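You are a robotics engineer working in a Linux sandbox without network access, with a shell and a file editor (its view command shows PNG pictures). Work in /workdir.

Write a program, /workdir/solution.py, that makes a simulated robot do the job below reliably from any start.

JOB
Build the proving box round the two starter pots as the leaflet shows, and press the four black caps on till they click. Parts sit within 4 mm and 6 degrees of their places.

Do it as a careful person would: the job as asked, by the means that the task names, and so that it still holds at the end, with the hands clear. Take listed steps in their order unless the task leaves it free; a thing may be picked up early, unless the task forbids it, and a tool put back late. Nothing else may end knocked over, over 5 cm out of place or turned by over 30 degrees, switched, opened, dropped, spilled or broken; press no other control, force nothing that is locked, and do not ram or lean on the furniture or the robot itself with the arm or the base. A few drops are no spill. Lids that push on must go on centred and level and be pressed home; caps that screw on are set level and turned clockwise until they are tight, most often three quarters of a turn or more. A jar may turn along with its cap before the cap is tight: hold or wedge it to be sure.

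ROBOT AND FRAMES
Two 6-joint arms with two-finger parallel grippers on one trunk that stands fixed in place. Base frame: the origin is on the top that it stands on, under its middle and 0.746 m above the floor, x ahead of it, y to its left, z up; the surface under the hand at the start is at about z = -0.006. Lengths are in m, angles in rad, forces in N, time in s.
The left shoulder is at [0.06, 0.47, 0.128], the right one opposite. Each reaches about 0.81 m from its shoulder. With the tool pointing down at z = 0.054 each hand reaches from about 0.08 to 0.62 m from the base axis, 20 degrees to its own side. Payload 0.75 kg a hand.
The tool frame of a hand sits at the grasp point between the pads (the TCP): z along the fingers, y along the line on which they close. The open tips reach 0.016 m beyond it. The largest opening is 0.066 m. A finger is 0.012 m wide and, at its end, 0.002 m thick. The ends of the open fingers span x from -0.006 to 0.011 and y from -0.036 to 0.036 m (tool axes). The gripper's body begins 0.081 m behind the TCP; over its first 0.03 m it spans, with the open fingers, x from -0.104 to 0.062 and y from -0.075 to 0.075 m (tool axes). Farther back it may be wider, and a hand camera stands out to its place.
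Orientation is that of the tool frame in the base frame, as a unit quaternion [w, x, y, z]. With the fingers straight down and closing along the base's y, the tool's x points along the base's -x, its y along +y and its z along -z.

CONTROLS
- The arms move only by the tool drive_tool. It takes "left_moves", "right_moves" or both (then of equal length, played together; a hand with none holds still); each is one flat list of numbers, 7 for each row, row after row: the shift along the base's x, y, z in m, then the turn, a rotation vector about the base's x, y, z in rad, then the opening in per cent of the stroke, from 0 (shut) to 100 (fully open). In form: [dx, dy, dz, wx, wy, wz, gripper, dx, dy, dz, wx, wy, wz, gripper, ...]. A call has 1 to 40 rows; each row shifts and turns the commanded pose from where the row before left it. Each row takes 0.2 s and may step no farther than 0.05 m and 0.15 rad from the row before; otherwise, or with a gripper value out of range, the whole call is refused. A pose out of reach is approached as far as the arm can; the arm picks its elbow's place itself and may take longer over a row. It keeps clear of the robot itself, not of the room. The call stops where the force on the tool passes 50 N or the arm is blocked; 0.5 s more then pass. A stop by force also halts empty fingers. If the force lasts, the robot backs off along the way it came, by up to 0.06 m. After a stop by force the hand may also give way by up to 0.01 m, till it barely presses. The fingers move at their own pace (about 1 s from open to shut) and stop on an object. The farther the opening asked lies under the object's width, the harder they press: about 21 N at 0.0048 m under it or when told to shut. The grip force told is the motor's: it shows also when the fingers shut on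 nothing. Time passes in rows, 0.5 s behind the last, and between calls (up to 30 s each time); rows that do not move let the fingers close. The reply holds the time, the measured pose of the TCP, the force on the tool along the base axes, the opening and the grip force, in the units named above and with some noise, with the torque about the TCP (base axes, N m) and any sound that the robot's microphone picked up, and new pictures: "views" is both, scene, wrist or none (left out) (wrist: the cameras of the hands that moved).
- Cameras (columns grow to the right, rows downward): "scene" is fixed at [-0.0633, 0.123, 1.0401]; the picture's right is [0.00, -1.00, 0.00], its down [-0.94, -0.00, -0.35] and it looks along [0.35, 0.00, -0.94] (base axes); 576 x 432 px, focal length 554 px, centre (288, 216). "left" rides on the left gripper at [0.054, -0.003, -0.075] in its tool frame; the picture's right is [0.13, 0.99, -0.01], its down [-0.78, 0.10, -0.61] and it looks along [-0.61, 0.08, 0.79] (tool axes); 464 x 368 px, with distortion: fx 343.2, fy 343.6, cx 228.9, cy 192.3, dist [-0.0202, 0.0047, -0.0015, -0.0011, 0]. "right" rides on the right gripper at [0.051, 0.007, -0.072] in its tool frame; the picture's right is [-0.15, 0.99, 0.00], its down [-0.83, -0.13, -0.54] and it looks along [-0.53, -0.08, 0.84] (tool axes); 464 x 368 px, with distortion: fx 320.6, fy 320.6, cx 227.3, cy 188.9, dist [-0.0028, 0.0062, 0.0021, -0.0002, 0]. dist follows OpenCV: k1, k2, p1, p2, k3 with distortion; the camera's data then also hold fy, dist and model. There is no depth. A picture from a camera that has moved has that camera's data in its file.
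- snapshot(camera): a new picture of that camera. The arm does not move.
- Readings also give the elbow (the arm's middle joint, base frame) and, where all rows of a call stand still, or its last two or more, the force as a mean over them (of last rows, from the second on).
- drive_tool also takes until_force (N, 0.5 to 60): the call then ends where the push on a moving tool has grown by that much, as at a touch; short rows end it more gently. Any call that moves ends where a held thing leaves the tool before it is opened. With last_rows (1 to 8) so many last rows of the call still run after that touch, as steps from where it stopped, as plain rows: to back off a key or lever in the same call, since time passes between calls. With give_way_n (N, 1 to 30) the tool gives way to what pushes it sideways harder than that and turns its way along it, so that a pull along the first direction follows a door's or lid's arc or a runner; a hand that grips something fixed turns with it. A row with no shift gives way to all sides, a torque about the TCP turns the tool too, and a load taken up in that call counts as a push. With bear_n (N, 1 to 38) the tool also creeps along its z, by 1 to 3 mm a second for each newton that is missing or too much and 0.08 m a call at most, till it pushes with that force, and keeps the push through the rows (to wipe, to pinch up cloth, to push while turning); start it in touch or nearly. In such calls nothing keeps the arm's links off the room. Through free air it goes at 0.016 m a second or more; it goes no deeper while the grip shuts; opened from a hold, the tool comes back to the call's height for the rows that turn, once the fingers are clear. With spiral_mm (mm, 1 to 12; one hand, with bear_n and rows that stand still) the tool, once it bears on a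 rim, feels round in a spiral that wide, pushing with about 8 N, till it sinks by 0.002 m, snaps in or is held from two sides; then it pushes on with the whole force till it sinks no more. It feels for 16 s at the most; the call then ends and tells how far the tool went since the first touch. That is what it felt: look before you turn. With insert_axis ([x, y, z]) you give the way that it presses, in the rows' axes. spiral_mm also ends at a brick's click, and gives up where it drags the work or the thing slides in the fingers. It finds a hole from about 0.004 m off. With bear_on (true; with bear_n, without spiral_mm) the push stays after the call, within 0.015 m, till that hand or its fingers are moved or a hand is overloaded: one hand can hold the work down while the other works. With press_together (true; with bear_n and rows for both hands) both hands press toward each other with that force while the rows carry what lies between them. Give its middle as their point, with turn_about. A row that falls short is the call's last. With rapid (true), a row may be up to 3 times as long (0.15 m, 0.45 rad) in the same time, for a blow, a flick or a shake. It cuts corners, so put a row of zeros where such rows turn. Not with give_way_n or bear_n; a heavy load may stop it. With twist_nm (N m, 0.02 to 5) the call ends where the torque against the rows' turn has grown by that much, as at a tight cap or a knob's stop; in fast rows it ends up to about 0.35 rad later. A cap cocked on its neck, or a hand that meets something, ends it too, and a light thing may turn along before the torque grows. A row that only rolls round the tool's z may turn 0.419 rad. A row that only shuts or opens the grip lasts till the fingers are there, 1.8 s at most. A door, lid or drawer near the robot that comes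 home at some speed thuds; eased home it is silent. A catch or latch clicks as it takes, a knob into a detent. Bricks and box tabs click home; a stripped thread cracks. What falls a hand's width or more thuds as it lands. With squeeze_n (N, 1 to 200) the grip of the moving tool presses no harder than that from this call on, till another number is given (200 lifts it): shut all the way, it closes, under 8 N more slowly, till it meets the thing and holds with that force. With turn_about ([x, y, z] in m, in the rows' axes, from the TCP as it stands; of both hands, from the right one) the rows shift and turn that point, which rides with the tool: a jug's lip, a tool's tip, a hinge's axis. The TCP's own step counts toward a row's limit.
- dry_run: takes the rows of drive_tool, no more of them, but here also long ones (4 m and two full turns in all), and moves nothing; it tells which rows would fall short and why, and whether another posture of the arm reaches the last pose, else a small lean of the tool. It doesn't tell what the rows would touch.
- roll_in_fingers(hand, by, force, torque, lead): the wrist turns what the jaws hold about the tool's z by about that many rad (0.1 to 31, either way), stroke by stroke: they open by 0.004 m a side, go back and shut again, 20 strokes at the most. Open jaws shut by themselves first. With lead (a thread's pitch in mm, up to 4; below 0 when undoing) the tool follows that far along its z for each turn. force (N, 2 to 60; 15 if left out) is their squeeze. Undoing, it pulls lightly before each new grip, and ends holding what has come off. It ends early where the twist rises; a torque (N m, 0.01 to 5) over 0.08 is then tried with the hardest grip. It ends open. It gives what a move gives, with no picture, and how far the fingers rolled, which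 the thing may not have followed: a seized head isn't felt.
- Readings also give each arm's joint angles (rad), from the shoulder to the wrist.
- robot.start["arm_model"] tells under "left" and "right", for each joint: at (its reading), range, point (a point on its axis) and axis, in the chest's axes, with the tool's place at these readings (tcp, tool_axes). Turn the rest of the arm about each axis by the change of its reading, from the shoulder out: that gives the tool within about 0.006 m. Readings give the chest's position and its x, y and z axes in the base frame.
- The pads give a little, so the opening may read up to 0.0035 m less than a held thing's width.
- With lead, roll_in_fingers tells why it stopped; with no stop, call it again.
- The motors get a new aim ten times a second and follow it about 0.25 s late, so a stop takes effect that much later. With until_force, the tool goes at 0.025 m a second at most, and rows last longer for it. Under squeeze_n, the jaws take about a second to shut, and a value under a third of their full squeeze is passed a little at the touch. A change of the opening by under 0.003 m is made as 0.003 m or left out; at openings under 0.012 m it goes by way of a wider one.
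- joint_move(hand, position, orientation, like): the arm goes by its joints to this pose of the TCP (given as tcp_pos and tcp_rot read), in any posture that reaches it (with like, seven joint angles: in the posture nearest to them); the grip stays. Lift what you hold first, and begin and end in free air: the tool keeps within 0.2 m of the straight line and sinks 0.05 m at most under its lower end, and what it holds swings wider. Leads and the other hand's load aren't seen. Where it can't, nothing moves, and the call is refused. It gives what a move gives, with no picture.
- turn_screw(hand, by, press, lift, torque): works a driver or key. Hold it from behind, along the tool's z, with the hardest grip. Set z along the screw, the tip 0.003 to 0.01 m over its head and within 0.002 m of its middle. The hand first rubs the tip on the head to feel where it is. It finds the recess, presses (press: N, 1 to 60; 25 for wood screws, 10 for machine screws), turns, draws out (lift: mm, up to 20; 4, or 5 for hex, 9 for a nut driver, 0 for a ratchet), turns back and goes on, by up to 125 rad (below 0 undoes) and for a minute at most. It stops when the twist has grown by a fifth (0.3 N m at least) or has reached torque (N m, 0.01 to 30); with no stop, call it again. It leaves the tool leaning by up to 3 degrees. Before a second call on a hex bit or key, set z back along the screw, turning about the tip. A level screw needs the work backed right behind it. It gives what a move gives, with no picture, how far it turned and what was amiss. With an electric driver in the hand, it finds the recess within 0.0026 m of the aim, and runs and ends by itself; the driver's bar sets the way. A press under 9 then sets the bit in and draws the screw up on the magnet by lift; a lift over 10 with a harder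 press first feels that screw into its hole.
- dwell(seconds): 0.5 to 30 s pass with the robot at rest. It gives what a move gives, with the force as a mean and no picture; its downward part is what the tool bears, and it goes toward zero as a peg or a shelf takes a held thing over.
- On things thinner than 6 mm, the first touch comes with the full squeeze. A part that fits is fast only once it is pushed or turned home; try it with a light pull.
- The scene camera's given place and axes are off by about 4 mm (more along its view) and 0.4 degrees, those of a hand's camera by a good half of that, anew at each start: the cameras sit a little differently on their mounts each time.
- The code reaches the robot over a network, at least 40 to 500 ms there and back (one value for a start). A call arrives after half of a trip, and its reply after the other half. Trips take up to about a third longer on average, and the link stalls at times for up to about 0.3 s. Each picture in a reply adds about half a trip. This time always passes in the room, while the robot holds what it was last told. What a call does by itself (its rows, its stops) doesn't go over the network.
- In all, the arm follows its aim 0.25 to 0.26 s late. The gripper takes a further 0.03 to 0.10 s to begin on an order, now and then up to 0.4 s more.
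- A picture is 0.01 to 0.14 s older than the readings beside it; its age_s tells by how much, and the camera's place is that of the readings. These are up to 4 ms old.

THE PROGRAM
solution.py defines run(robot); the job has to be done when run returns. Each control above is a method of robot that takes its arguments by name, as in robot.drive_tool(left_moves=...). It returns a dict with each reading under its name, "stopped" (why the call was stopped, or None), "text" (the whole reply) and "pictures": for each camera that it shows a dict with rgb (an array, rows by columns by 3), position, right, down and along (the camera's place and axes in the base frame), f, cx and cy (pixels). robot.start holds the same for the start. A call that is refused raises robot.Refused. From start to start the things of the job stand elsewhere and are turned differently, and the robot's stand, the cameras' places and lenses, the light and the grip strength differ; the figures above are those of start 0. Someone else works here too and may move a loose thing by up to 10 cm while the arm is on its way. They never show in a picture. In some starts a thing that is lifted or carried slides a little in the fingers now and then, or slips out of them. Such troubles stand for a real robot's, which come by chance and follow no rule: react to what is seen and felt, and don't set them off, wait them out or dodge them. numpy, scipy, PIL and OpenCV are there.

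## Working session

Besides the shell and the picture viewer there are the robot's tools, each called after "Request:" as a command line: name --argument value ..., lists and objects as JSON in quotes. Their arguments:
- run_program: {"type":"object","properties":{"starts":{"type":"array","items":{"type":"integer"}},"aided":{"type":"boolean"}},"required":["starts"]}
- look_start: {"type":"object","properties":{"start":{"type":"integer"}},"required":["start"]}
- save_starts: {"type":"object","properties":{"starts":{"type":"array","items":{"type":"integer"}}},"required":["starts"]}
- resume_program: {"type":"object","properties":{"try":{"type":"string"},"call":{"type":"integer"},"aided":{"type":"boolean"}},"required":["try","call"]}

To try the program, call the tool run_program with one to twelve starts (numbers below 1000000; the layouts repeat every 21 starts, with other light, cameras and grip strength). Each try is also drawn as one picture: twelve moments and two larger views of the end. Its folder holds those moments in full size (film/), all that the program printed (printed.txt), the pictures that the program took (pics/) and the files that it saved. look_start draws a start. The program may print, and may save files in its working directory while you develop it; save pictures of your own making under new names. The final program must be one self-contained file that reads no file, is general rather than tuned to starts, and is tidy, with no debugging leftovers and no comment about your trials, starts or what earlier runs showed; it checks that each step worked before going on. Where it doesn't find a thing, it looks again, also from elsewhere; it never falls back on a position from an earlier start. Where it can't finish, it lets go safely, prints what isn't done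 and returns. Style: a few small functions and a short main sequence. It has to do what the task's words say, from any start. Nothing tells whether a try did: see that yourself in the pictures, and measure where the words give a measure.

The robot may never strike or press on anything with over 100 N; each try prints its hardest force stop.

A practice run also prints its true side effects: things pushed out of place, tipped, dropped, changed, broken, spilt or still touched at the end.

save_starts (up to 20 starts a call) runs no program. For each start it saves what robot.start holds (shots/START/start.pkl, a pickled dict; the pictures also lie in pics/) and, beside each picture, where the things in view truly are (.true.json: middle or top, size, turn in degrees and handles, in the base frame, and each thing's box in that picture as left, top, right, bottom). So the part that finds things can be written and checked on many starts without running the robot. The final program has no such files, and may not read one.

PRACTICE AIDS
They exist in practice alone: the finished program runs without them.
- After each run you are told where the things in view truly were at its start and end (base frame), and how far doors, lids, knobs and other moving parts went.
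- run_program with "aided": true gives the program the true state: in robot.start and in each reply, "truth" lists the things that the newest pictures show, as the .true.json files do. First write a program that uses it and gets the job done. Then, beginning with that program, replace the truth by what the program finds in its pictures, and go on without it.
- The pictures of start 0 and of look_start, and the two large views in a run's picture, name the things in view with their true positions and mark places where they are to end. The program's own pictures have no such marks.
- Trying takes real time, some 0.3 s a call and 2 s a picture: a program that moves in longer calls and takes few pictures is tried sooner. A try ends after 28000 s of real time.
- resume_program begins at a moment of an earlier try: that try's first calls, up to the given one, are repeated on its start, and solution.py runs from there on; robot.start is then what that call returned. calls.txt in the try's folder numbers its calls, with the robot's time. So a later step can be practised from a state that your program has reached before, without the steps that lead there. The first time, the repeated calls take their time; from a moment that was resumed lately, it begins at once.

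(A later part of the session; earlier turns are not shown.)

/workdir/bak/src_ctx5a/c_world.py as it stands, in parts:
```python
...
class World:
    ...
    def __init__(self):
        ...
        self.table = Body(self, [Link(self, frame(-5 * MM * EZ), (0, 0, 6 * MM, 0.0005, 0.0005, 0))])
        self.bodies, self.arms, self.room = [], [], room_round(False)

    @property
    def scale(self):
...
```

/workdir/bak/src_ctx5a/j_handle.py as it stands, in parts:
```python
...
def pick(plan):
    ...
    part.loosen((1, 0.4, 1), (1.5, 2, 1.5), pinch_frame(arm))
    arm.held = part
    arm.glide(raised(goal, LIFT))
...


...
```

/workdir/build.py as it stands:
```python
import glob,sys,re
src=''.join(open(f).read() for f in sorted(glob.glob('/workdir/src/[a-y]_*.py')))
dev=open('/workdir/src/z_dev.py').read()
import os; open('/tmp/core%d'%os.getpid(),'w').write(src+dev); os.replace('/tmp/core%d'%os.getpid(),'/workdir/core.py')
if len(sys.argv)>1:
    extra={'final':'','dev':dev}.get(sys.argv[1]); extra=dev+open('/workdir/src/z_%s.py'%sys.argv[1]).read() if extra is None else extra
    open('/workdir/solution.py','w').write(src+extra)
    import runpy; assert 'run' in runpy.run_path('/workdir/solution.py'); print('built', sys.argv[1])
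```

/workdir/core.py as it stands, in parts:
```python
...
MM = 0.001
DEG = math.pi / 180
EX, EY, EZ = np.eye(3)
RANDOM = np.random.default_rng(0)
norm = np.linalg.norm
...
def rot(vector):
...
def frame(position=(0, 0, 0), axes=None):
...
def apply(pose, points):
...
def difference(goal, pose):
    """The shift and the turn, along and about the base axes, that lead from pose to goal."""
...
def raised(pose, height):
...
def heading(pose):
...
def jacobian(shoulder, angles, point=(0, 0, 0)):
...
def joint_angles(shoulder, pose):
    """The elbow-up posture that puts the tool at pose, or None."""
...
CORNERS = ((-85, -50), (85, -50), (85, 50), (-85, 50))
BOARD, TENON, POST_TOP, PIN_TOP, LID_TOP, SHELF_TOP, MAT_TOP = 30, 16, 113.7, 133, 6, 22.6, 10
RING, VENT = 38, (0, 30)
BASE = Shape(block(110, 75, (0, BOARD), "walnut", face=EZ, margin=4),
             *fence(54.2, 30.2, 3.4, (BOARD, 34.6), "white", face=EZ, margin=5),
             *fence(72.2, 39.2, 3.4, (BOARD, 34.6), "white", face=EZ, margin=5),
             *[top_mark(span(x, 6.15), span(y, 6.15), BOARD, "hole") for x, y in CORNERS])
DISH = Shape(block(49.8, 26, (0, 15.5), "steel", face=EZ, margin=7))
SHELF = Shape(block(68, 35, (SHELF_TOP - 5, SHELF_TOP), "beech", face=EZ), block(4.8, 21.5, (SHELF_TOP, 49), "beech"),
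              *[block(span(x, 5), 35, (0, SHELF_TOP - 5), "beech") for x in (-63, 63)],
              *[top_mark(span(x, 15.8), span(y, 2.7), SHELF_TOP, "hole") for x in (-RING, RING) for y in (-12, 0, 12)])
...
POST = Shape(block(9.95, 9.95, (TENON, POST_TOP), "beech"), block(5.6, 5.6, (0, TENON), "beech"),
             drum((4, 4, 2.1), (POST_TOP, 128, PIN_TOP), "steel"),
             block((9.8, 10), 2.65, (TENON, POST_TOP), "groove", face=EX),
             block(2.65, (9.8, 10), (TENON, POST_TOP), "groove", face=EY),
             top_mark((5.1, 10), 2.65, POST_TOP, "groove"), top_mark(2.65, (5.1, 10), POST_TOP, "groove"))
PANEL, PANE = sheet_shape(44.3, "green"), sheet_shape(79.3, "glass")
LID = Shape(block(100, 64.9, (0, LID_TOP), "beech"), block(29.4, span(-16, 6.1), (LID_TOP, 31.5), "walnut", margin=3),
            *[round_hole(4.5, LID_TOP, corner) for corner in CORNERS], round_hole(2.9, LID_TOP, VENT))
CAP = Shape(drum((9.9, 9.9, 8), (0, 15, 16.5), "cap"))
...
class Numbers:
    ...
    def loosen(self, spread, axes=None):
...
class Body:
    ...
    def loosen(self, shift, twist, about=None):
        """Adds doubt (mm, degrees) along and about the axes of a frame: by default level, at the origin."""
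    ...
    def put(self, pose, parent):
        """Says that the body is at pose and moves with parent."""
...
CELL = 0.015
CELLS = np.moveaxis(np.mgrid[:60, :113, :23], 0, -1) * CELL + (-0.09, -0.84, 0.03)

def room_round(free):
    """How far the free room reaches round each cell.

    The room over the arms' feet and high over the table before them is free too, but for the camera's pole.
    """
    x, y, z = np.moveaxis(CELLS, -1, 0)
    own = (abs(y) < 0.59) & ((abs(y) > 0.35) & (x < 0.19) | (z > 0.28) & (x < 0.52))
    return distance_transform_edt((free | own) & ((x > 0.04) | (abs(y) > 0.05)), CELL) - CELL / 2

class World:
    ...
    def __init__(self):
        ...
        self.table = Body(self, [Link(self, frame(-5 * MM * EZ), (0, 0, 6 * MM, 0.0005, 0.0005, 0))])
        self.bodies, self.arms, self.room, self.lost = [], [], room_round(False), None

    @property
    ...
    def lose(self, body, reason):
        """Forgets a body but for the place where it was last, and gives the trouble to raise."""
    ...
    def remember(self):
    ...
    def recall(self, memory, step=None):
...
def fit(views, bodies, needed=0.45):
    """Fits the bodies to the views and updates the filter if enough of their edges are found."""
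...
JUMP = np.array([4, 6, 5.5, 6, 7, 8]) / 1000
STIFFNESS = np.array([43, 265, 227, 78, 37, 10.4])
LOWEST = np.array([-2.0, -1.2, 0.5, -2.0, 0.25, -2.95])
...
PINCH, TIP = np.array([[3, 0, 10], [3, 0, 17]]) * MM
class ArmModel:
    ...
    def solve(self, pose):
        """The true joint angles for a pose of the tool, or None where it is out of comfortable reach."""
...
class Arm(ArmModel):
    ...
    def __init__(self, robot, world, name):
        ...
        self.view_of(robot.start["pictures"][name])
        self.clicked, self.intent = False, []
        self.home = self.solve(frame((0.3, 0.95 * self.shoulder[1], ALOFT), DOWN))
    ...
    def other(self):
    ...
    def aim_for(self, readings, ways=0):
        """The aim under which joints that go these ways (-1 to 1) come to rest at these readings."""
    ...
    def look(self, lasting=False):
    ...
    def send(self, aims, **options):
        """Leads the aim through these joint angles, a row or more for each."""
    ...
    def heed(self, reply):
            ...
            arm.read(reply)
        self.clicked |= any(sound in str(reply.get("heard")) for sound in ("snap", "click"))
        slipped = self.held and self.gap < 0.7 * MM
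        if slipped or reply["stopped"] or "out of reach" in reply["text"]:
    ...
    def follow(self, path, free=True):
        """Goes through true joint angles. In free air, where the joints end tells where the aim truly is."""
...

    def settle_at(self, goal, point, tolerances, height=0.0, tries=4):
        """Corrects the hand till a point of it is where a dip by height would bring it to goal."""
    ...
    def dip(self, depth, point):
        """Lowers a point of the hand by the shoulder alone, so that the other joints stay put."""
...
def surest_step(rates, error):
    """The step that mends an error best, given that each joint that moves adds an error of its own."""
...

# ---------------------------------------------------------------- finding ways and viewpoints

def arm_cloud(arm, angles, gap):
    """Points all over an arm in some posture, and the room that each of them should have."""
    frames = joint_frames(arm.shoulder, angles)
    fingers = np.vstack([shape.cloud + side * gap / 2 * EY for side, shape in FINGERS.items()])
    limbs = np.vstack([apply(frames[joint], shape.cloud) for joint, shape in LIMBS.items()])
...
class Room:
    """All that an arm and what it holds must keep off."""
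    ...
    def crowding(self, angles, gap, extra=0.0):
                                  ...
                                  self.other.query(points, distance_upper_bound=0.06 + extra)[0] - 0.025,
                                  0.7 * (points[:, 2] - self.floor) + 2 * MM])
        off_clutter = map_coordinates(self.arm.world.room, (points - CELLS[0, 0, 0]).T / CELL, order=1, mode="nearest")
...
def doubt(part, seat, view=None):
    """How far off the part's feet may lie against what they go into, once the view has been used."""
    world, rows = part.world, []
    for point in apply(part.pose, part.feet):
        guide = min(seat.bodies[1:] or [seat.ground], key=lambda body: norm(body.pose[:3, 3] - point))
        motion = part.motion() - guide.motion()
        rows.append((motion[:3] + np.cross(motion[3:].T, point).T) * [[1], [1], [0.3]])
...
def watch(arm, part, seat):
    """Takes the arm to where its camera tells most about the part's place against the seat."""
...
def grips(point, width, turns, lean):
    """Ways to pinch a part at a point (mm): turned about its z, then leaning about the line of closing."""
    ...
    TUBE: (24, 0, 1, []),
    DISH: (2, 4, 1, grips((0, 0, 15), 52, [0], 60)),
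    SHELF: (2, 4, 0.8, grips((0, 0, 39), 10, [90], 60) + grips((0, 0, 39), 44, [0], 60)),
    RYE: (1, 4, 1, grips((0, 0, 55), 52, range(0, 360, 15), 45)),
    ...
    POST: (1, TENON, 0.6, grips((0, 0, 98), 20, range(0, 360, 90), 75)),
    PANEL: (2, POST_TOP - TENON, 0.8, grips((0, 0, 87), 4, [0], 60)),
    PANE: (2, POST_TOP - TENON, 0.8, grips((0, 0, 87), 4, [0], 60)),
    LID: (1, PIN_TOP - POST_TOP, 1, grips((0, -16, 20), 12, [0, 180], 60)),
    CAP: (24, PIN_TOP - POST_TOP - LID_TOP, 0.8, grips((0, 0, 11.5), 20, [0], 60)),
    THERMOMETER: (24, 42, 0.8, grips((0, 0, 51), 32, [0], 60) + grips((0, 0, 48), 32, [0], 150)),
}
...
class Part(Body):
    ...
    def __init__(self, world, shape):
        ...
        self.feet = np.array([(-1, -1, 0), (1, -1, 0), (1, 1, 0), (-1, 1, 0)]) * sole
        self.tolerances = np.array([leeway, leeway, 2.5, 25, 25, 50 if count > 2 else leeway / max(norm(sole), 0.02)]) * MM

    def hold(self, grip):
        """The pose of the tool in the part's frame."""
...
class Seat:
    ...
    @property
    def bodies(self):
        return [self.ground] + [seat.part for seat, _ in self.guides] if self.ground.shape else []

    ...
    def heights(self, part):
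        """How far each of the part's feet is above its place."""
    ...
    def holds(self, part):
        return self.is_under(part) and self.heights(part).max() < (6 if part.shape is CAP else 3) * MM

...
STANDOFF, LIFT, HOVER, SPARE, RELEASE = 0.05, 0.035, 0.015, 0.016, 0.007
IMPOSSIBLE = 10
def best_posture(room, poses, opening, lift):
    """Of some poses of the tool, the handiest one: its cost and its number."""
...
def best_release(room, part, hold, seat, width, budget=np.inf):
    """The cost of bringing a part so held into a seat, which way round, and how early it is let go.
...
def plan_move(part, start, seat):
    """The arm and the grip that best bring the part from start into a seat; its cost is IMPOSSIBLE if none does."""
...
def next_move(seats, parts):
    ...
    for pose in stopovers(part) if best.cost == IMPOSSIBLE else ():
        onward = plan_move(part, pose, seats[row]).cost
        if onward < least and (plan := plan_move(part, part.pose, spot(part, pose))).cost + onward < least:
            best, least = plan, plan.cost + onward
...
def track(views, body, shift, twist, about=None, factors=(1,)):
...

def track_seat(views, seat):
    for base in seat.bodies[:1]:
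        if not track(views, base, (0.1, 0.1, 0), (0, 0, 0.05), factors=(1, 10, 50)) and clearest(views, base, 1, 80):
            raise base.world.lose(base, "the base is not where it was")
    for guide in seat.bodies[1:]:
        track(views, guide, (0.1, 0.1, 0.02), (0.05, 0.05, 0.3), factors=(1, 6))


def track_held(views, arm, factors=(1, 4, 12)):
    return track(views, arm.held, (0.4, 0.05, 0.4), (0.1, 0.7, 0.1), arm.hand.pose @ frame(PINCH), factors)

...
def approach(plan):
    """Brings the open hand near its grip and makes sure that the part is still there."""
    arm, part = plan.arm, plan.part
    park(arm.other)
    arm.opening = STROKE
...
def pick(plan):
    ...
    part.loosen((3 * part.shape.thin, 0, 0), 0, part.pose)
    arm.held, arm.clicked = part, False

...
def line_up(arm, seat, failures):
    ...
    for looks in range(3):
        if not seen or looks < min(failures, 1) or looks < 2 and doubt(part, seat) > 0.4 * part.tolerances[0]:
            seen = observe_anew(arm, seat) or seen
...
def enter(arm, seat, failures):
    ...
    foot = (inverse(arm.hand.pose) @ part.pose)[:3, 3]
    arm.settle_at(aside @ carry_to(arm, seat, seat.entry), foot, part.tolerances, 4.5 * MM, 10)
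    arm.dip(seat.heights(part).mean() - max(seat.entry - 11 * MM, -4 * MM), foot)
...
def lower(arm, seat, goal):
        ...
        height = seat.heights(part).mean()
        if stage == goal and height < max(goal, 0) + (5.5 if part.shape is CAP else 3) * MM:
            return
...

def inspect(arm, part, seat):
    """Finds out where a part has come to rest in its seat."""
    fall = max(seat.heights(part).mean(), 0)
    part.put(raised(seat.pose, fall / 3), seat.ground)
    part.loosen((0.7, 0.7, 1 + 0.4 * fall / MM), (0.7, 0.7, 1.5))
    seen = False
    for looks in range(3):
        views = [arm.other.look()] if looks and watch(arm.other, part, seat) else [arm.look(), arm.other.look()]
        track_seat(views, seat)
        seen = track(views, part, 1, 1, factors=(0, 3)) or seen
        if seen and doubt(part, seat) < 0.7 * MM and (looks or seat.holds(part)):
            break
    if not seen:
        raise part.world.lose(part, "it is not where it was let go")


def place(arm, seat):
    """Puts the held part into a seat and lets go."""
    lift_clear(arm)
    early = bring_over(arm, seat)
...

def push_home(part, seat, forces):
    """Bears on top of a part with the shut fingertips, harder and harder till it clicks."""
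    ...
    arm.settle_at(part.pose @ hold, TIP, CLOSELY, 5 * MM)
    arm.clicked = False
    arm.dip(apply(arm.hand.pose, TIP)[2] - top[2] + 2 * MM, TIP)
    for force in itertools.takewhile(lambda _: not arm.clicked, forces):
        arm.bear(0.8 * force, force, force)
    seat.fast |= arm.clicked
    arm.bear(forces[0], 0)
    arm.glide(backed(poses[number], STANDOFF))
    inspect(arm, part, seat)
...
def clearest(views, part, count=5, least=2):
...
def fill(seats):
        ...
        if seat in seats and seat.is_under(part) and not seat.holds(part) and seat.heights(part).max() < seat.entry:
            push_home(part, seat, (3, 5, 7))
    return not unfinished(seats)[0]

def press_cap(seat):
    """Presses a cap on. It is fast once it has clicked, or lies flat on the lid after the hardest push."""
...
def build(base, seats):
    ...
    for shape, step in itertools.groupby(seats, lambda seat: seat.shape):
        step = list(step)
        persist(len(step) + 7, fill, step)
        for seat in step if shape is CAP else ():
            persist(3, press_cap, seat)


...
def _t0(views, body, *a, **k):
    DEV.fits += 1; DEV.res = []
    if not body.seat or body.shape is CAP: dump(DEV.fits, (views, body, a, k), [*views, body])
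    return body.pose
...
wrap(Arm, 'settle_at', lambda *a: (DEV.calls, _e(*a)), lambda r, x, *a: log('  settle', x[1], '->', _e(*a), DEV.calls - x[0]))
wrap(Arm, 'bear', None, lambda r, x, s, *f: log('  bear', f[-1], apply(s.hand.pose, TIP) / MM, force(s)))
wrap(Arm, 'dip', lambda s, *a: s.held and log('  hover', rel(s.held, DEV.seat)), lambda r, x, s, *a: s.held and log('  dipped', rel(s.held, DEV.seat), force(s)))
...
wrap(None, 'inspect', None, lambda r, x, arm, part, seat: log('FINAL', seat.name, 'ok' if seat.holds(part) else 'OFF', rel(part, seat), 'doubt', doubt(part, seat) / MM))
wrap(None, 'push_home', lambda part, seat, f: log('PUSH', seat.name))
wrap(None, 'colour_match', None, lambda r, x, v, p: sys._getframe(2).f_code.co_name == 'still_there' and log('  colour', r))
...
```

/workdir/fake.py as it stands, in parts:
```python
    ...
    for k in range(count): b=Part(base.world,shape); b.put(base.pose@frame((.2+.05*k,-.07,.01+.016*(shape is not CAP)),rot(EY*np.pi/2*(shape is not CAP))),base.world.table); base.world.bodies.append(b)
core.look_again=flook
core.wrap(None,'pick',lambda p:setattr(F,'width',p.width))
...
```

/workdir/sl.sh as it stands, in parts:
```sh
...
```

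```bash
cd /workdir && python3 -c "
from lf import *
show('014_start2',[228,232,236,240,('014_start3',112),('014_start3',116)],k=3,h=260,cols=3,others=True,at=(0,0,15))"
```

```text
(no output)
```

View /tmp/o.png

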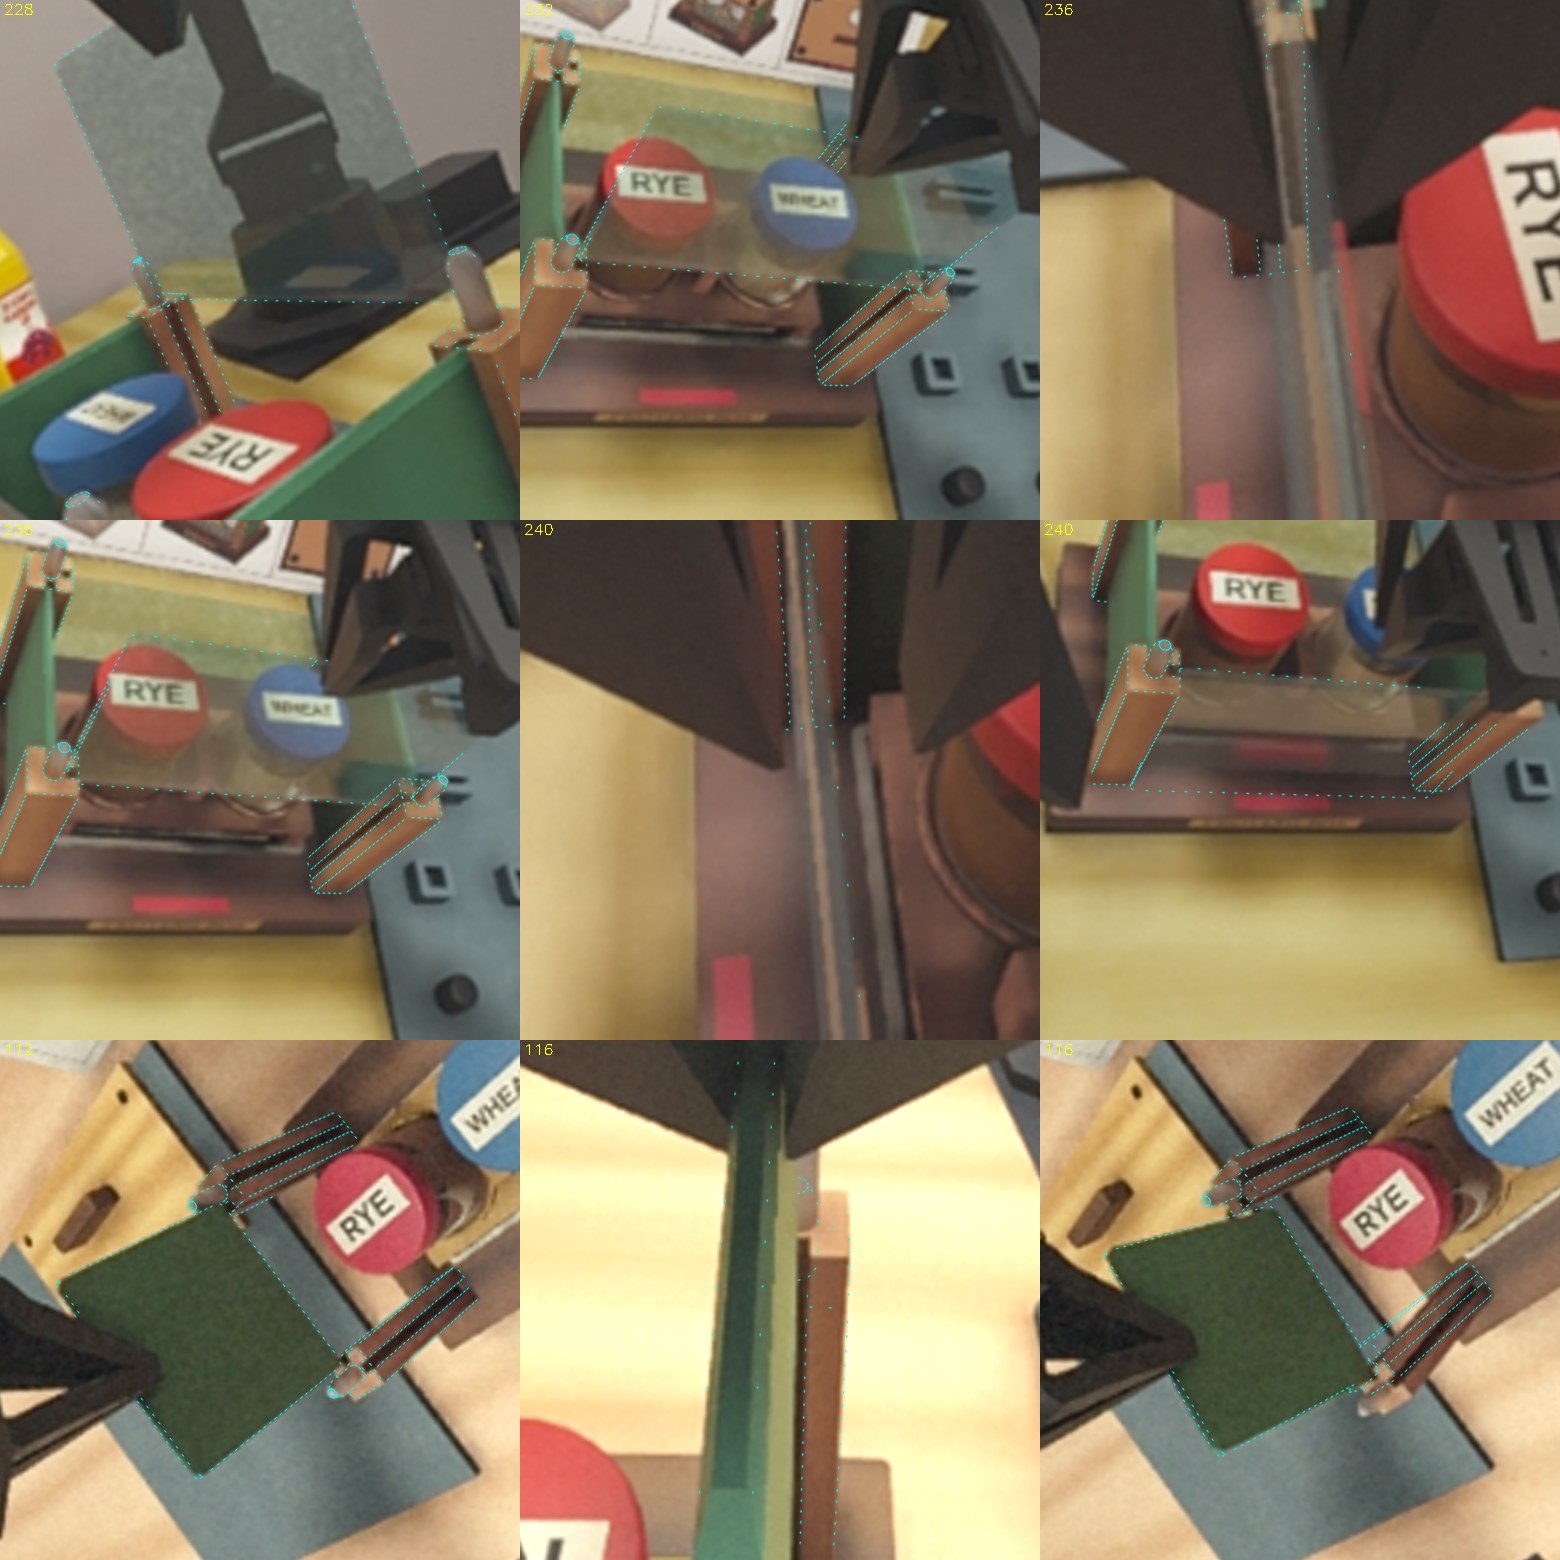

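```bash
cd /workdir && ./sl.sh 014_start1 535 600 | grep -v "settle" | cut -c1-120 | head -64
```

```text
535 fit#299 BASE* r ok 82/23/1+ 82/23/1 82/23/0 [0 -.1 0] [0 0 0]
535 fit#300 POST* r BAD 0/0/0 0/0/0 [0 0 0] [0 0 0]
535 fit#301 POST* r ok 65/27/0+ 65/27/0 [0 0 0] [0 0 .1]
535 fit#302 POST* r ok 78/63/1+ 78/63/1 [.1 .1 0] [0 0 0]
535 fit#303 POST* r BAD 0/0/0 0/0/0 [0 0 0] [0 0 0]
535 fit#304 LID r ok 71/132/1+ 72/132/1 72/132/0 [0 -.1 .1] [0 0 0]
535 lined doubt .46
537 hover [-.3 -.7 23.8][.1 .1 .1]
538 dipped [.8 .4 9.7][-1.1 1.3 .1] F[-2.1 2.4 -1.4] g13.8
540 fit#305 BASE* lr ok 84/16/1+ 85/16/0 85/16/0 [-.1 0 0] [0 0 0]
540 fit#306 POST* lr BAD 0/0/0 0/0/0 [0 0 0] [0 0 0]
540 fit#307 POST* lr ok 72/11/1+ 78/11/1 [0 .1 0] [0 0 -.1]
540 fit#308 POST* lr ok 84/50/1+ 85/50/1 [-.1 .2 0] [0 0 0]
540 fit#309 POST* lr BAD 0/0/0 0/0/0 [0 0 0] [0 0 0]
540 fit#310 LID lr ok 67/205/1+ 67/205/1 67/205/1 [0 0 .2] [.1 0 .1]
540 entered [.9 .5 9.9][-1.1 1.4 .2]
541 slid [.8 .7 2.6][.4 -.6 .1] F[5.9 -7.1 4.5] g13.8
546 fit#311 BASE* lr ok 86/16/0+ 86/16/0 86/16/0 [0 0 0] [0 0 0]
546 fit#312 POST* lr ok 73/4/0+ 74/4/0 [0 0 0] [0 0 0]
546 fit#313 POST* lr ok 72/11/0+ 72/11/0 [0 0 0] [0 0 -.1]
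546 fit#314 POST* lr ok 85/50/1+ 85/50/1 [-.1 0 0] [0 0 .1]
546 fit#315 POST* lr ok 68/4/1+ 71/4/1 [.1 0 0] [0 .1 0]
546 fit#316 LID lr ok 72/214/2+ 72/215/1 [.6 -.7 1.4] [.1 .3 .1]
546 FINAL lid ok [.7 .6 2.3][-.3 .1 .2] doubt .52
546 PLAN cap 4 left .62 lean 23 [221.1 -12.3 2.7]
549 fit#317 CAP l ok 90/20/1+ 91/20/0 [-.1 .1 -.1] [-.1 -.1 .1]
549 colour .64
552 picked gap 19.2 of 20.4
554 fit#318 CAP l ok 55/20/1+ 64/20/2 65/20/1 [-.4 .1 .4] [.5 1.2 0]
556 watch True [197 -142 254] doubt .94
558 fit#319 BASE* lr ok 65/65/3+ 64/65/3 64/65/3 [-.3 0 0] [0 0 .1]
558 fit#320 POST* lr BAD 0/0/0 0/0/0 [0 0 0] [0 0 0]
558 fit#321 CAP lr ok 74/28/2+ 73/28/1 74/28/1 [.4 0 0] [-.3 .4 -.2]
558 over cap 4 early 0
561 fit#322 BASE* lr ok 64/65/1+ 64/65/1 64/65/1 [-.1 0 0] [0 0 0]
561 fit#323 POST* lr BAD 0/0/0 0/0/0 [0 0 0] [0 0 0]
561 fit#324 CAP lr ok 74/29/1+ 74/29/1 74/29/1 [.1 0 .3] [-.2 .3 0]
562 watch True [153 -199 311] doubt .75
563 fit#325 BASE* r BAD 31/82/2 32/82/1 37/83/2 [0 0 0] [0 0 0]
563 TROUBLE the base is not where it was @ lose<track_seat<observe_anew<line_up<enter
565 fit#326 CAP l ok 71/21/1+ 72/21/1 72/21/0 [0 0 -.3] [0 0 0]
568 watch True [162 -123 266] doubt .85
570 fit#327 BASE* lr ok 56/73/2+ 56/73/2 56/73/2 [0 0 0] [0 0 0]
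570 fit#328 POST* lr BAD 0/0/0 0/0/0 [0 0 0] [0 0 0]
570 fit#329 CAP lr ok 72/30/1+ 72/30/0 72/30/0 [0 0 .3] [0 .2 -.2]
570 over cap 4 early 0
573 fit#330 BASE* lr ok 57/73/1+ 57/73/1 57/73/1 [0 0 0] [0 0 0]
573 fit#331 POST* lr BAD 0/0/0 0/0/0 [0 0 0] [0 0 0]
573 fit#332 CAP lr ok 70/29/0+ 70/29/0 70/29/1 [0 0 -.1] [.1 0 0]
574 watch True [137 -144 360] doubt .75
575 fit#333 BASE* r BAD 44/18/1 44/18/0 41/20/1 [0 0 0] [0 0 0]
575 fit#334 POST* r BAD 0/0/0 0/0/0 [0 0 0] [0 0 0]
575 fit#335 CAP r ok 81/7/0+ 81/7/0 81/7/0 [0 0 0] [0 0 0]
576 watch True [167 -113 260] doubt .76
577 fit#336 BASE* r ok 32/35/1 32/35/1 62/40/2+ [8.7 1.4 0] [0 0 .5]
577 fit#337 POST* r BAD 0/0/0 0/0/0 [0 0 0] [0 0 0]
577 fit#338 CAP r ok 82/9/1+ 82/9/0 82/9/0 [0 0 -.1] [0 -.1 0]
577 lined doubt 1.29
578 hover [-.5 -.1 19.2][.6 -.6 .1]
579 dipped [.6 3.9 13.9][.4 .3 0] F[-4.0 4.8 10.6] g19.2
581 fit#339 BASE* lr ok 24/70/3 44/70/2 61/64/2+ [-9.0 -1.7 0] [0 0 -.6]
581 fit#340 POST* lr BAD 34/4/1 40/3/1 [0 0 0] [0 0 0]
581 fit#341 CAP lr ok 67/29/1+ 68/29/1 71/28/1 [.1 0 .1] [-.2 0 -.1]
581 MISSED [-1.9 12.1 14.0][.4 .1 .4]
```

```bash
cd /workdir && cat >> lf.py <<'EOF'
def scene(d,ns,k=1.5,cols=3,shapes=None):
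    ims=[]
    for n in ns:
        dd,n=n if isinstance(n,tuple) else (d,n)
        V,B,a,kw=lf(dd,n); core.track(V,B,*a,**kw)
        for v in V:
            im=overlay(v,[B]+[b for b in B.world.bodies if b is not B and b.shape in(shapes or (POST,LID,BASE))],2,None,1.2); im=cv2.resize(im,None,fx=k/2,fy=k/2,interpolation=cv2.INTER_AREA); cv2.putText(im,str(n),(3,14),0,.5,(255,255,0)); ims.append(im)
    save(grid(ims,cols),'/tmp/o.png')
EOF
python3 -c "
from lf import *
scene('014_start1',[316,321],k=1.7,cols=2)"
```

```text
(no output)
```

View /tmp/o.png

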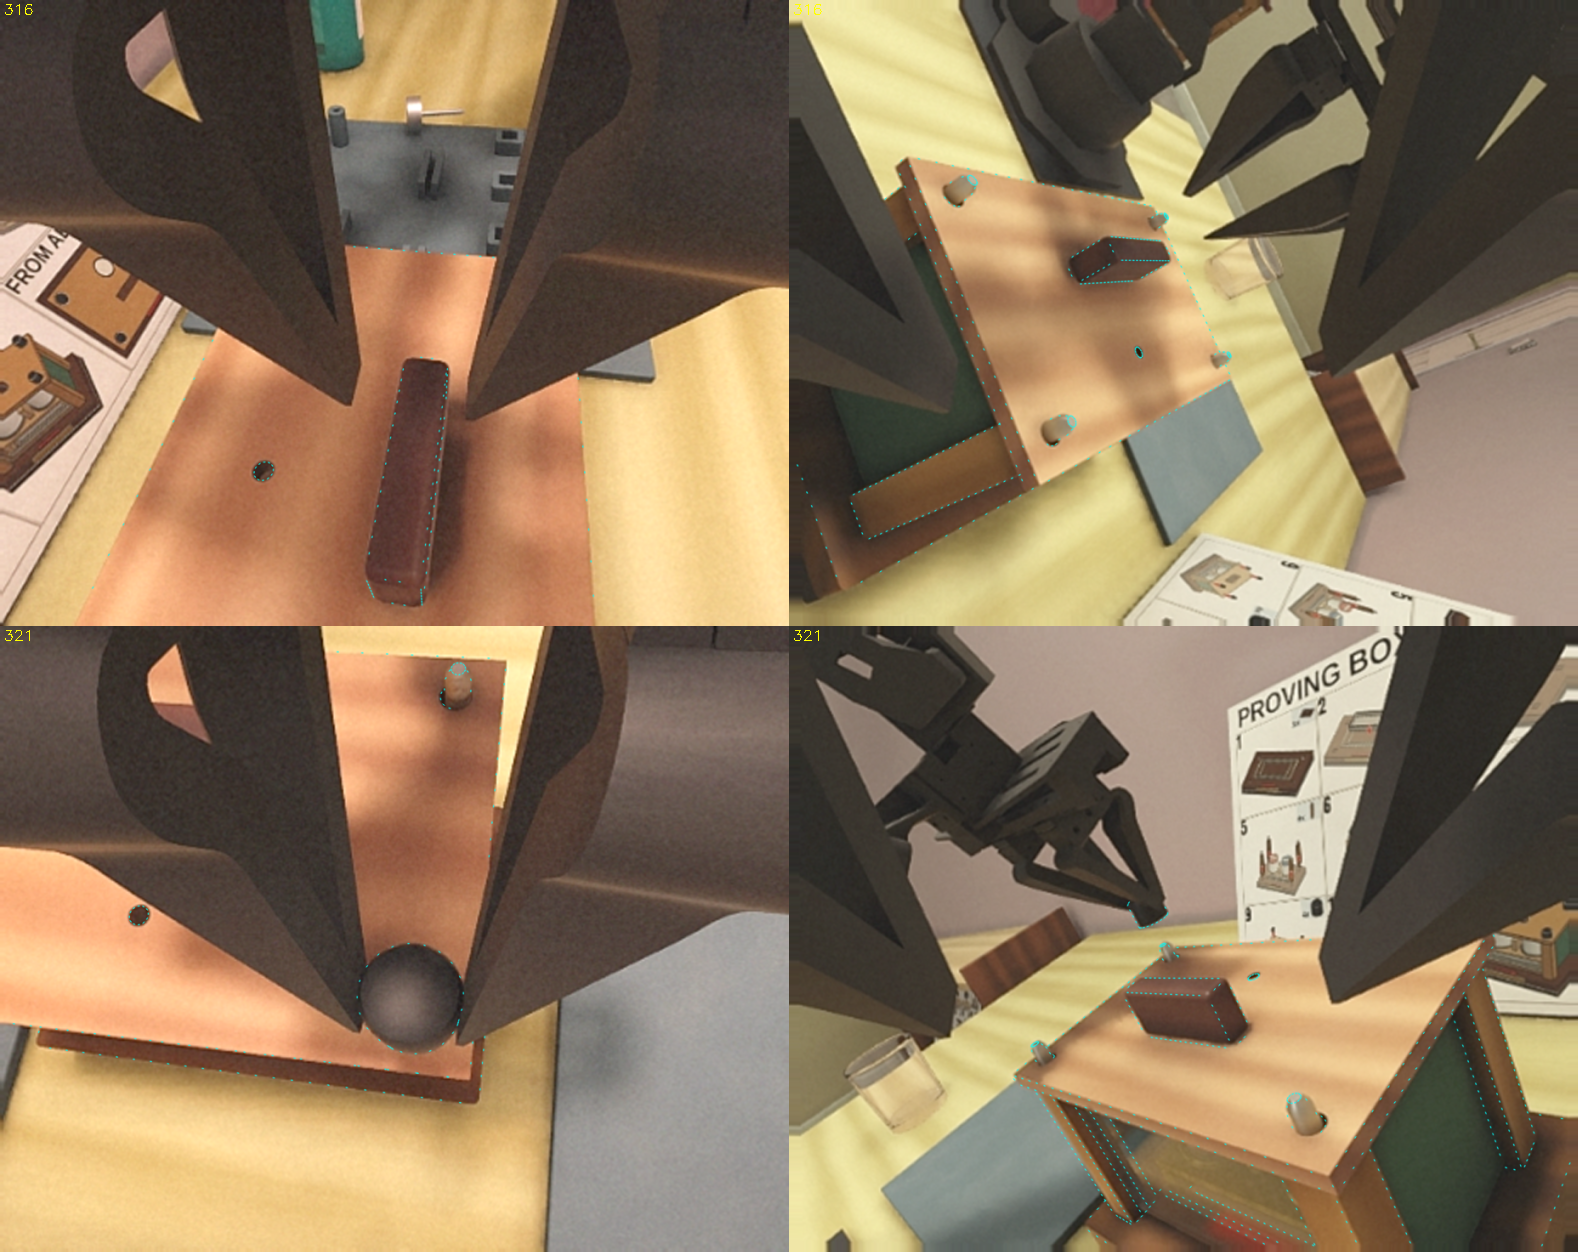

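```bash
cd /workdir && cat > /tmp/e4.py <<'EOF'
import sys; sys.path.insert(0,'/workdir')
from ed import *
sub('b_shapes','30, 16, 113.7, 133, 6, 22.6, 10','30, 16, 113.7, 133, 8, 22.6, 10')
sub('b_shapes','(LID_TOP, 31.5)','(LID_TOP, 33.6)')
sub('h_parts','''    DISH: (2, 4, 1, grips''','''    DISH: (2, 4, (0.7, 0.5), grips''')
sub('h_parts','''    SHELF: (2, 4, 0.8, grips''','''    SHELF: (2, 4, 0.7, grips''')
sub('h_parts','POST_TOP - TENON, 0.8, grips','POST_TOP - TENON, (0.9, 0.5), grips',2)
sub('h_parts','grips((0, -16, 20)','grips((0, -16, 22)')
sub('h_parts','PIN_TOP - POST_TOP - LID_TOP, 0.8,','PIN_TOP - POST_TOP - LID_TOP, 0.9,')
sub('h_parts','THERMOMETER: (24, 42, 0.8,','THERMOMETER: (24, 42, 0.9,')
sub('h_parts','''        self.tolerances = np.array([leeway, leeway, 2.5, 25, 25, 50 if count > 2 else leeway / max(norm(sole), 0.02)]) * MM''',
'''        along, across = np.broadcast_to(leeway, 2)
        self.tolerances = np.array([along, across, 2.5, 25, 25, 50 if count > 2 else along / max(norm(sole), 0.02)]) * MM''')
sub('h_parts','''    def bodies(self):
        return [self.ground] + [seat.part for seat, _ in self.guides] if self.ground.shape else []''',
'''    def landmarks(self):
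        """The base, and the parts on it that tell best where this seat is."""
        guides, bodies = [seat.part for seat, _ in self.guides], self.ground.world.bodies
        others = [body for body in bodies if body.seat and (body.shape in (POST, LID) or body in guides)]
        return [self.ground, *others] if self.ground.shape else []''')
sub('h_parts','self.heights(part).max() < (6 if part.shape is CAP else 3) * MM','self.heights(part).max() < 3.4 * MM')
sub('f_plan','''        guide = min(seat.bodies[1:] or [seat.ground], key=lambda body: norm(body.pose[:3, 3] - point))
        motion = part.motion() - guide.motion()''','''        motion = part.motion() - min(guides, key=lambda body: norm(body.pose[:3, 3] - point)).motion()''')
sub('f_plan','''    world, rows = part.world, []
''','''    world, rows, guides = part.world, [], [guide.part for guide, _ in seat.guides] or [seat.ground]
''')
sub('f_plan','seat.bodies','seat.landmarks',2)
sub('f_plan','''                                  0.7 * (points[:, 2] - self.floor) + 2 * MM])''','''                                  0.7 * (points[:, 2] - self.floor) + 2 * MM,
                                  np.hypot(np.maximum(points[:, 0], 0), points[:, 1]) - POLE])''')
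sub('f_plan','''viewpoints

def arm_cloud''','''viewpoints

POLE = 0.035  # The room taken by the scene camera's pole, which rises from the origin and leans back.


def arm_cloud''')
fn('c_world','room_round','''
def room_round(free):
    """How far the free room reaches round each cell. Over the arms' feet and high over the table it is always free."""
    x, y, z = np.moveaxis(CELLS, -1, 0)
    own = (abs(y) < 0.59) & ((abs(y) > 0.35) & (x < 0.19) | (z > 0.28) & (x < 0.52))
    return distance_transform_edt(free | own, CELL) - CELL / 2
''')
sub('c_world','''self.bodies, self.arms, self.room, self.lost = [], [], room_round(False), None
''','''self.bodies, self.arms, self.room = [], [], room_round(False)
        self.lost, self.clicks = None, 0
''')
sub('e_arm','np.array([43, 265, 227, 78, 37, 10.4])','np.array([43, 225, 215, 78, 48, 10.4])')
sub('e_arm','''        self.clicked |= any(sound in str(reply.get("heard")) for sound in ("snap", "click"))
''','''        sounds = str(reply.get("heard"))
        self.world.clicks += sounds.count("snap") + sounds.count("click") - sounds.count("pop")
''')
sub('e_arm','self.clicked, self.intent = False, []','self.intent = []')
fn('e_arm','settle_at','''
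    def settle_at(self, goal, point, tolerances, height=0.0, tries=4, yaw=0.0):
        """Corrects the hand till a point of it is where a dip by height would bring it to goal.

        The tolerances hold along and about the base axes turned by yaw.
        """
        scales = np.kron(np.eye(2), rot(-EZ * yaw)) / tolerances[:, None]
        for _ in range(tries):
            pose, angles = self.hand.pose @ frame(point), self.posture.angles
            rates, weights = jacobian(self.shoulder, angles, pose[:3, 3]), np.eye(6)
            weights[:, 2] = -rates[:, 1] / rates[2, 1]
            error = scales @ (weights @ difference(goal @ frame(point), pose) - (0, 0, height, 0, 0, 0))
            if norm(error) < 1:
                break
            self.follow([angles + surest_step(scales @ weights @ rates, error)])
''','    ')
fn('e_arm','bear','''
    def bear(self, hardest):
        """Lets the fingertips push straight down, harder and harder till a click is heard, and eases off again."""
        tip, clicks = apply(self.hand.pose, TIP), self.world.clicks
        rest, rates = self.aim_for(self.posture.readings), jacobian(self.shoulder, self.posture.angles, tip)
        for force in np.arange(3, hardest + 1, 3):
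            push = -force * rates[2] / STIFFNESS
            self.send([rest + push])
            if self.world.clicks != clicks:
                break
            drift = (apply(self.hand.pose, TIP) - tip)[:2]
            rest = rest - 0.5 * np.linalg.solve(rates, np.r_[drift, 0, 0, 0, 0])
        self.send([rest + 0.6 * push, rest + 0.3 * push, self.aim_for(self.posture.readings)])
''','    ')
sub('i_moves','''        onward = plan_move(part, pose, seats[row]).cost
''','''        onward = plan_move(part, pose, seats[row]).cost if least > 2 else IMPOSSIBLE
''')
fn('j_handle','track','''
def track(views, body, shift, twist, about=None, factors=(1,), riders=()):
    """Fits a body that may have moved a little since it was last seen, or, if that fits clearly better, more."""
    world, needed = body.world, 0.3 if body.shape is PANE else 0.45
    best = before = world.remember()
    for factor in factors:
        if needed + 0.003 * factor < 0.82:
            body.loosen(factor * np.array(shift), factor * np.array(twist), about)
            result = fit(views, [body, *riders], needed + 0.003 * factor)
            if result.good:
                best, needed = world.remember(), result.support + 0.025 + 2.5 / result.amount
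            world.recall(before)
    world.recall(best)
    return best is not before
''')
fn('j_handle','track_seat','''
def track_seat(views, seat):
    if seat.landmarks:
        base, *riders = seat.landmarks
        for rider in riders:
            rider.loosen((0.08, 0.08, 0.02), (0.04, 0.04, 0.3 if rider.shape is POST else 0.04))
        found = track(views, base, (0.1, 0.1, 0), (0, 0, 0.05), None, (1, 15, 50), riders)
        if not found and not riders and clearest(views, base, 1, 80):
            raise base.world.lose(base, "the base is not where it was")
''')
sub('j_handle','arm.held, arm.clicked = part, False','arm.held = part')
sub('j_handle','doubt(part, seat) > 0.4 * part.tolerances[0]','doubt(part, seat) > 0.65 * part.tolerances[0]')
sub('j_handle','part.tolerances, 4.5 * MM, 10)','part.tolerances, 4.5 * MM, 20, heading(seat.pose))')
sub('j_handle','max(goal, 0) + (5.5 if part.shape is CAP else 3) * MM','max(goal, 0) + 3 * MM')
fn('j_handle','inspect','''
def inspect(arm, part, seat):
    """Finds out where a part has come to rest in its seat. A sheet that slid down its grooves is still in them."""
    fall, thin, seen = max(seat.heights(part).mean(), 0), part.shape.thin, False
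    part.put(raised(seat.pose, fall / 5), seat.ground)
    part.loosen((0.6, 0.6, 1 + 0.4 * fall / MM), 0.3 if thin else (0.7, 0.7, 1.5))
    for looks in range(3):
        views = [arm.other.look()] if looks and watch(arm.other, part, seat) else [arm.look(), arm.other.look()]
        track_seat(views, seat)
        seen = track(views, part, 1, 1, factors=(0,) if thin and seat.guides else (0, 3)) or seen
        if seen and doubt(part, seat) < 0.8 * MM and (looks or seat.holds(part)):
            break
    if not seen and not thin:
        raise part.world.lose(part, "it is not where it was let go")
''')
sub('j_handle','''            place(arm, seat)
            seat.fast = arm.clicked
''','''            place(arm, seat)
            seat.fast = part.world.clicks > clicks
''')
sub('j_handle','''    arm, part = plan.arm, plan.part
    pick(plan)''','''    arm, part, clicks = plan.arm, plan.part, plan.part.world.clicks
    pick(plan)''')
sub('j_handle','def push_home(part, seat, forces):','def push_home(part, seat, hardest):')
sub('j_handle','''    arm.clicked = False
    arm.dip(apply(arm.hand.pose, TIP)[2] - top[2] + 2 * MM, TIP)
    for force in itertools.takewhile(lambda _: not arm.clicked, forces):
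        arm.bear(0.8 * force, force, force)
    seat.fast |= arm.clicked
    arm.bear(forces[0], 0)
''','''    arm.dip(apply(arm.hand.pose, TIP)[2] - top[2] + 2 * MM, TIP)
    arm.bear(hardest)
''')
sub('m_job','push_home(part, seat, (3, 5, 7))','push_home(part, seat, 9)')
fn('m_job','press_cap','''
def press_caps(seats):
    """Presses on each cap that has not clicked yet, and tells whether all have. A cap that comes off again pops."""
    world = seats[0].ground.world
    if world.clicks < sum(seat.fast for seat in seats):
        for seat in seats:
            seat.fast = False
    for seat in RANDOM.permutation(seats):
        if not seat.fast and (clicks := world.clicks) < len(seats):
            push_home(seat.part, seat, 42)
            seat.fast = world.clicks > clicks
    for seat in seats:
        seat.fast |= world.clicks >= len(seats)
    return world.clicks >= len(seats)
''')
sub('m_job','''        for seat in step if shape is CAP else ():
            persist(3, press_cap, seat)
''','''        if shape is CAP:
            persist(6, press_caps, step)
''')
sub('m_job','''        step = list(step)
''','''        step, base.world.clicks = list(step), 0
''')
sub('z_dev','''log('  bear', f[-1], apply(s.hand.pose, TIP) / MM, force(s)))''','''log('  bear', *DEV.bear))
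wrap(Arm, 'bear', lambda s, f: vars(DEV).update(bear=['lean%.0f' % (math.acos(-s.hand.pose[2, 2]) / DEG), (apply(s.hand.pose, TIP) - apply(DEV.part.pose, DEV.part.shape.high * EZ * DEV.part.scale)) / MM], tip=apply(s.hand.pose, TIP)))
wrap(Arm, 'send', None, lambda r, x, s, *a, **k: sys._getframe(2).f_code.co_name == 'bear' and DEV.bear.append('%.0f:%.1f' % (r[s.name + '_ft_force'][2], norm((apply(s.hand.pose, TIP) - DEV.tip)[:2]) / MM)))''')
sub('z_dev',"lambda part, seat, f: log('PUSH', seat.name))","lambda part, seat, f: (setattr(DEV, 'part', part), log('PUSH', seat.name)))")
sub('z_dev',"if not body.seat or body.shape is CAP: dump(","dump(")
EOF
python3 /tmp/e4.py; cat > t30.py <<'EOF'
from lf import *
S,step=lf('014_start7','fill66'); w=S[0].ground.world; p=[b for b in w.bodies if b.shape is DISH][0]; seat=S[0]
print(heading(p.pose)/DEG,p.pose[:3,2],heading(seat.pose)/DEG)
for a in w.arms:
    room=Room(a,p)
    for g in p.grips:
        H=[x@p.hold(g) for x in p.alike]; wd=g.width*p.scale
        c=best_posture(room,[p.pose@h for h in H],.066,LIFT)[0]; r=best_release(room,p,H[0],seat,wd)[0]
        if a.name=='left' and r<9 or c<9: print(a.name,'%.0f'%(math.asin(g.axes[0,2])/DEG),'%.2f %.2f'%(c,r),*[joint_angles(a.shoulder,p.pose@h) for h in H if r<9])
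EOF
python3 t30.py
```

```text
56.65008841467176 [-0.2   0.    0.98] -79.26979170435133
left 52 inf 1.39 [-1.75  0.56  1.87  0.45  1.68 -3.  ] [-0.86 -0.08  2.77 -1.52  0.73  2.73]
left 45 inf 1.10 [-1.74  0.47  1.94  0.44  1.56 -2.99] [-0.98 -0.16  2.74 -1.36  0.57  2.45]
left 38 1.49 0.83 [-1.72  0.38  2.01  0.42  1.45 -2.97] [-1.1  -0.21  2.7  -1.06  0.45  2.05]
left 30 1.24 0.83 [-1.71  0.29  2.08  0.41  1.33 -2.95] [-1.22 -0.22  2.65 -0.63  0.41  1.53]
left 22 1.09 inf
left 15 0.71 inf
left 7 0.15 inf
left 0 0.28 inf
left -7 0.75 inf
left -15 1.00 inf
left -22 1.10 1.07 [-1.31 -0.21  2.6  -0.24  0.45 -2.05] [-1.69  0.22  2.14  0.39  1.21  0.22]
left -30 1.37 0.87 [-1.2  -0.22  2.66 -0.66  0.41 -1.56] [-1.71  0.3   2.07  0.41  1.33  0.19]
left -38 inf 0.91 [-1.08 -0.2   2.71 -1.09  0.46 -1.04] [-1.73  0.39  1.99  0.42  1.45  0.17]
```

```bash
cd /workdir && sed -i "s/^core.look_again=flook/core.look_again=flook\ncore.wrap(Arm,'bear',None,lambda r,x,s,f:setattr(s.world,'clicks',s.world.clicks+1))/" fake.py && (timeout 550 python3 fake.py 7 & timeout 550 python3 fake.py 19; wait) | cut -c1-700; grep bear /tmp/f7/dev.txt | head -2; python3 build.py dev; rm -rf runs/014*/fits runs/011*/fits runs/012*
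```

```text
Not done: left end panel, back pane, front pane, lid, cap 1, cap 2, cap 3, cap 4, thermometer. The first of these failed because fake.
19  water dish L0.03 0 | pot shelf L0.03 8 | rye pot L0.00 0 | wheat pot L0.07 15 | post 2 R0.01 0 | post 3 R0.04 8 | post 1 R0.34 30 | post 4 R0.58 38 | Rend panel R0.07 8  [310 719s cpu15] END ['left end panel', 'back pane', 'front pane', 'lid', 'cap 1', 'cap 2', 'ca
[308 705s cpu15] TROUBLE no grip brings it to its seat @ lose<next_move<fill<persist<build<run
[308 705s cpu15] TROUBLE fake @ flook<fill<persist<build<run<run
[308 705s cpu15] TROUBLE fake @ flook<fill<persist<build<run<run
[308 705s cpu15] TROUBLE fake @ flook<fill<persist<build<run<run
The box is built and its four caps are pressed on.
7  water dish L0.41 30 | pot shelf L0.45 30 | rye pot R0.02 8 | wheat pot R0.09 15 | post 1 R0.01 0 | post 2 R0.01 0 | post 3 R0.01 0 | post 4 R0.07 8 | Rend panel R0.02 0 | Lend panel R0.09 8 | front pane R0.03 0 | back pane R0.06 8 | lid L0.77 30 | cap 1 R0.00 0 | cap 2 R0.00 0 | cap 3 R0.00 0 | cap 4 R0.07 8 | thermometer R1.02 45  [672 1432s cpu33] END []

[566 1226s cpu28]   bear lean1 [0.2 0.3 -2.1] -0:0.0 -0:0.1 -0:0.9 -0:1.2 -0:1.3 -0:1.3 -0:1.4 -0:1.6 -0:2.0 -0:2.5 -0:3.3 -0:4.3 -0:4.3 -0:3.4 -0:1.6
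[591 1268s cpu29]   bear lean14 [0.2 0.2 -2.3] -0:0.0 -0:1.0 -0:2.2 -0:3.4 -0:5.0 -0:6.3 -0:5.2 -0:4.7 -0:4.5 -0:4.5 -0:4.6 -0:4.7 -0:4.8 -0:5.0 -0:1.6
built dev
```

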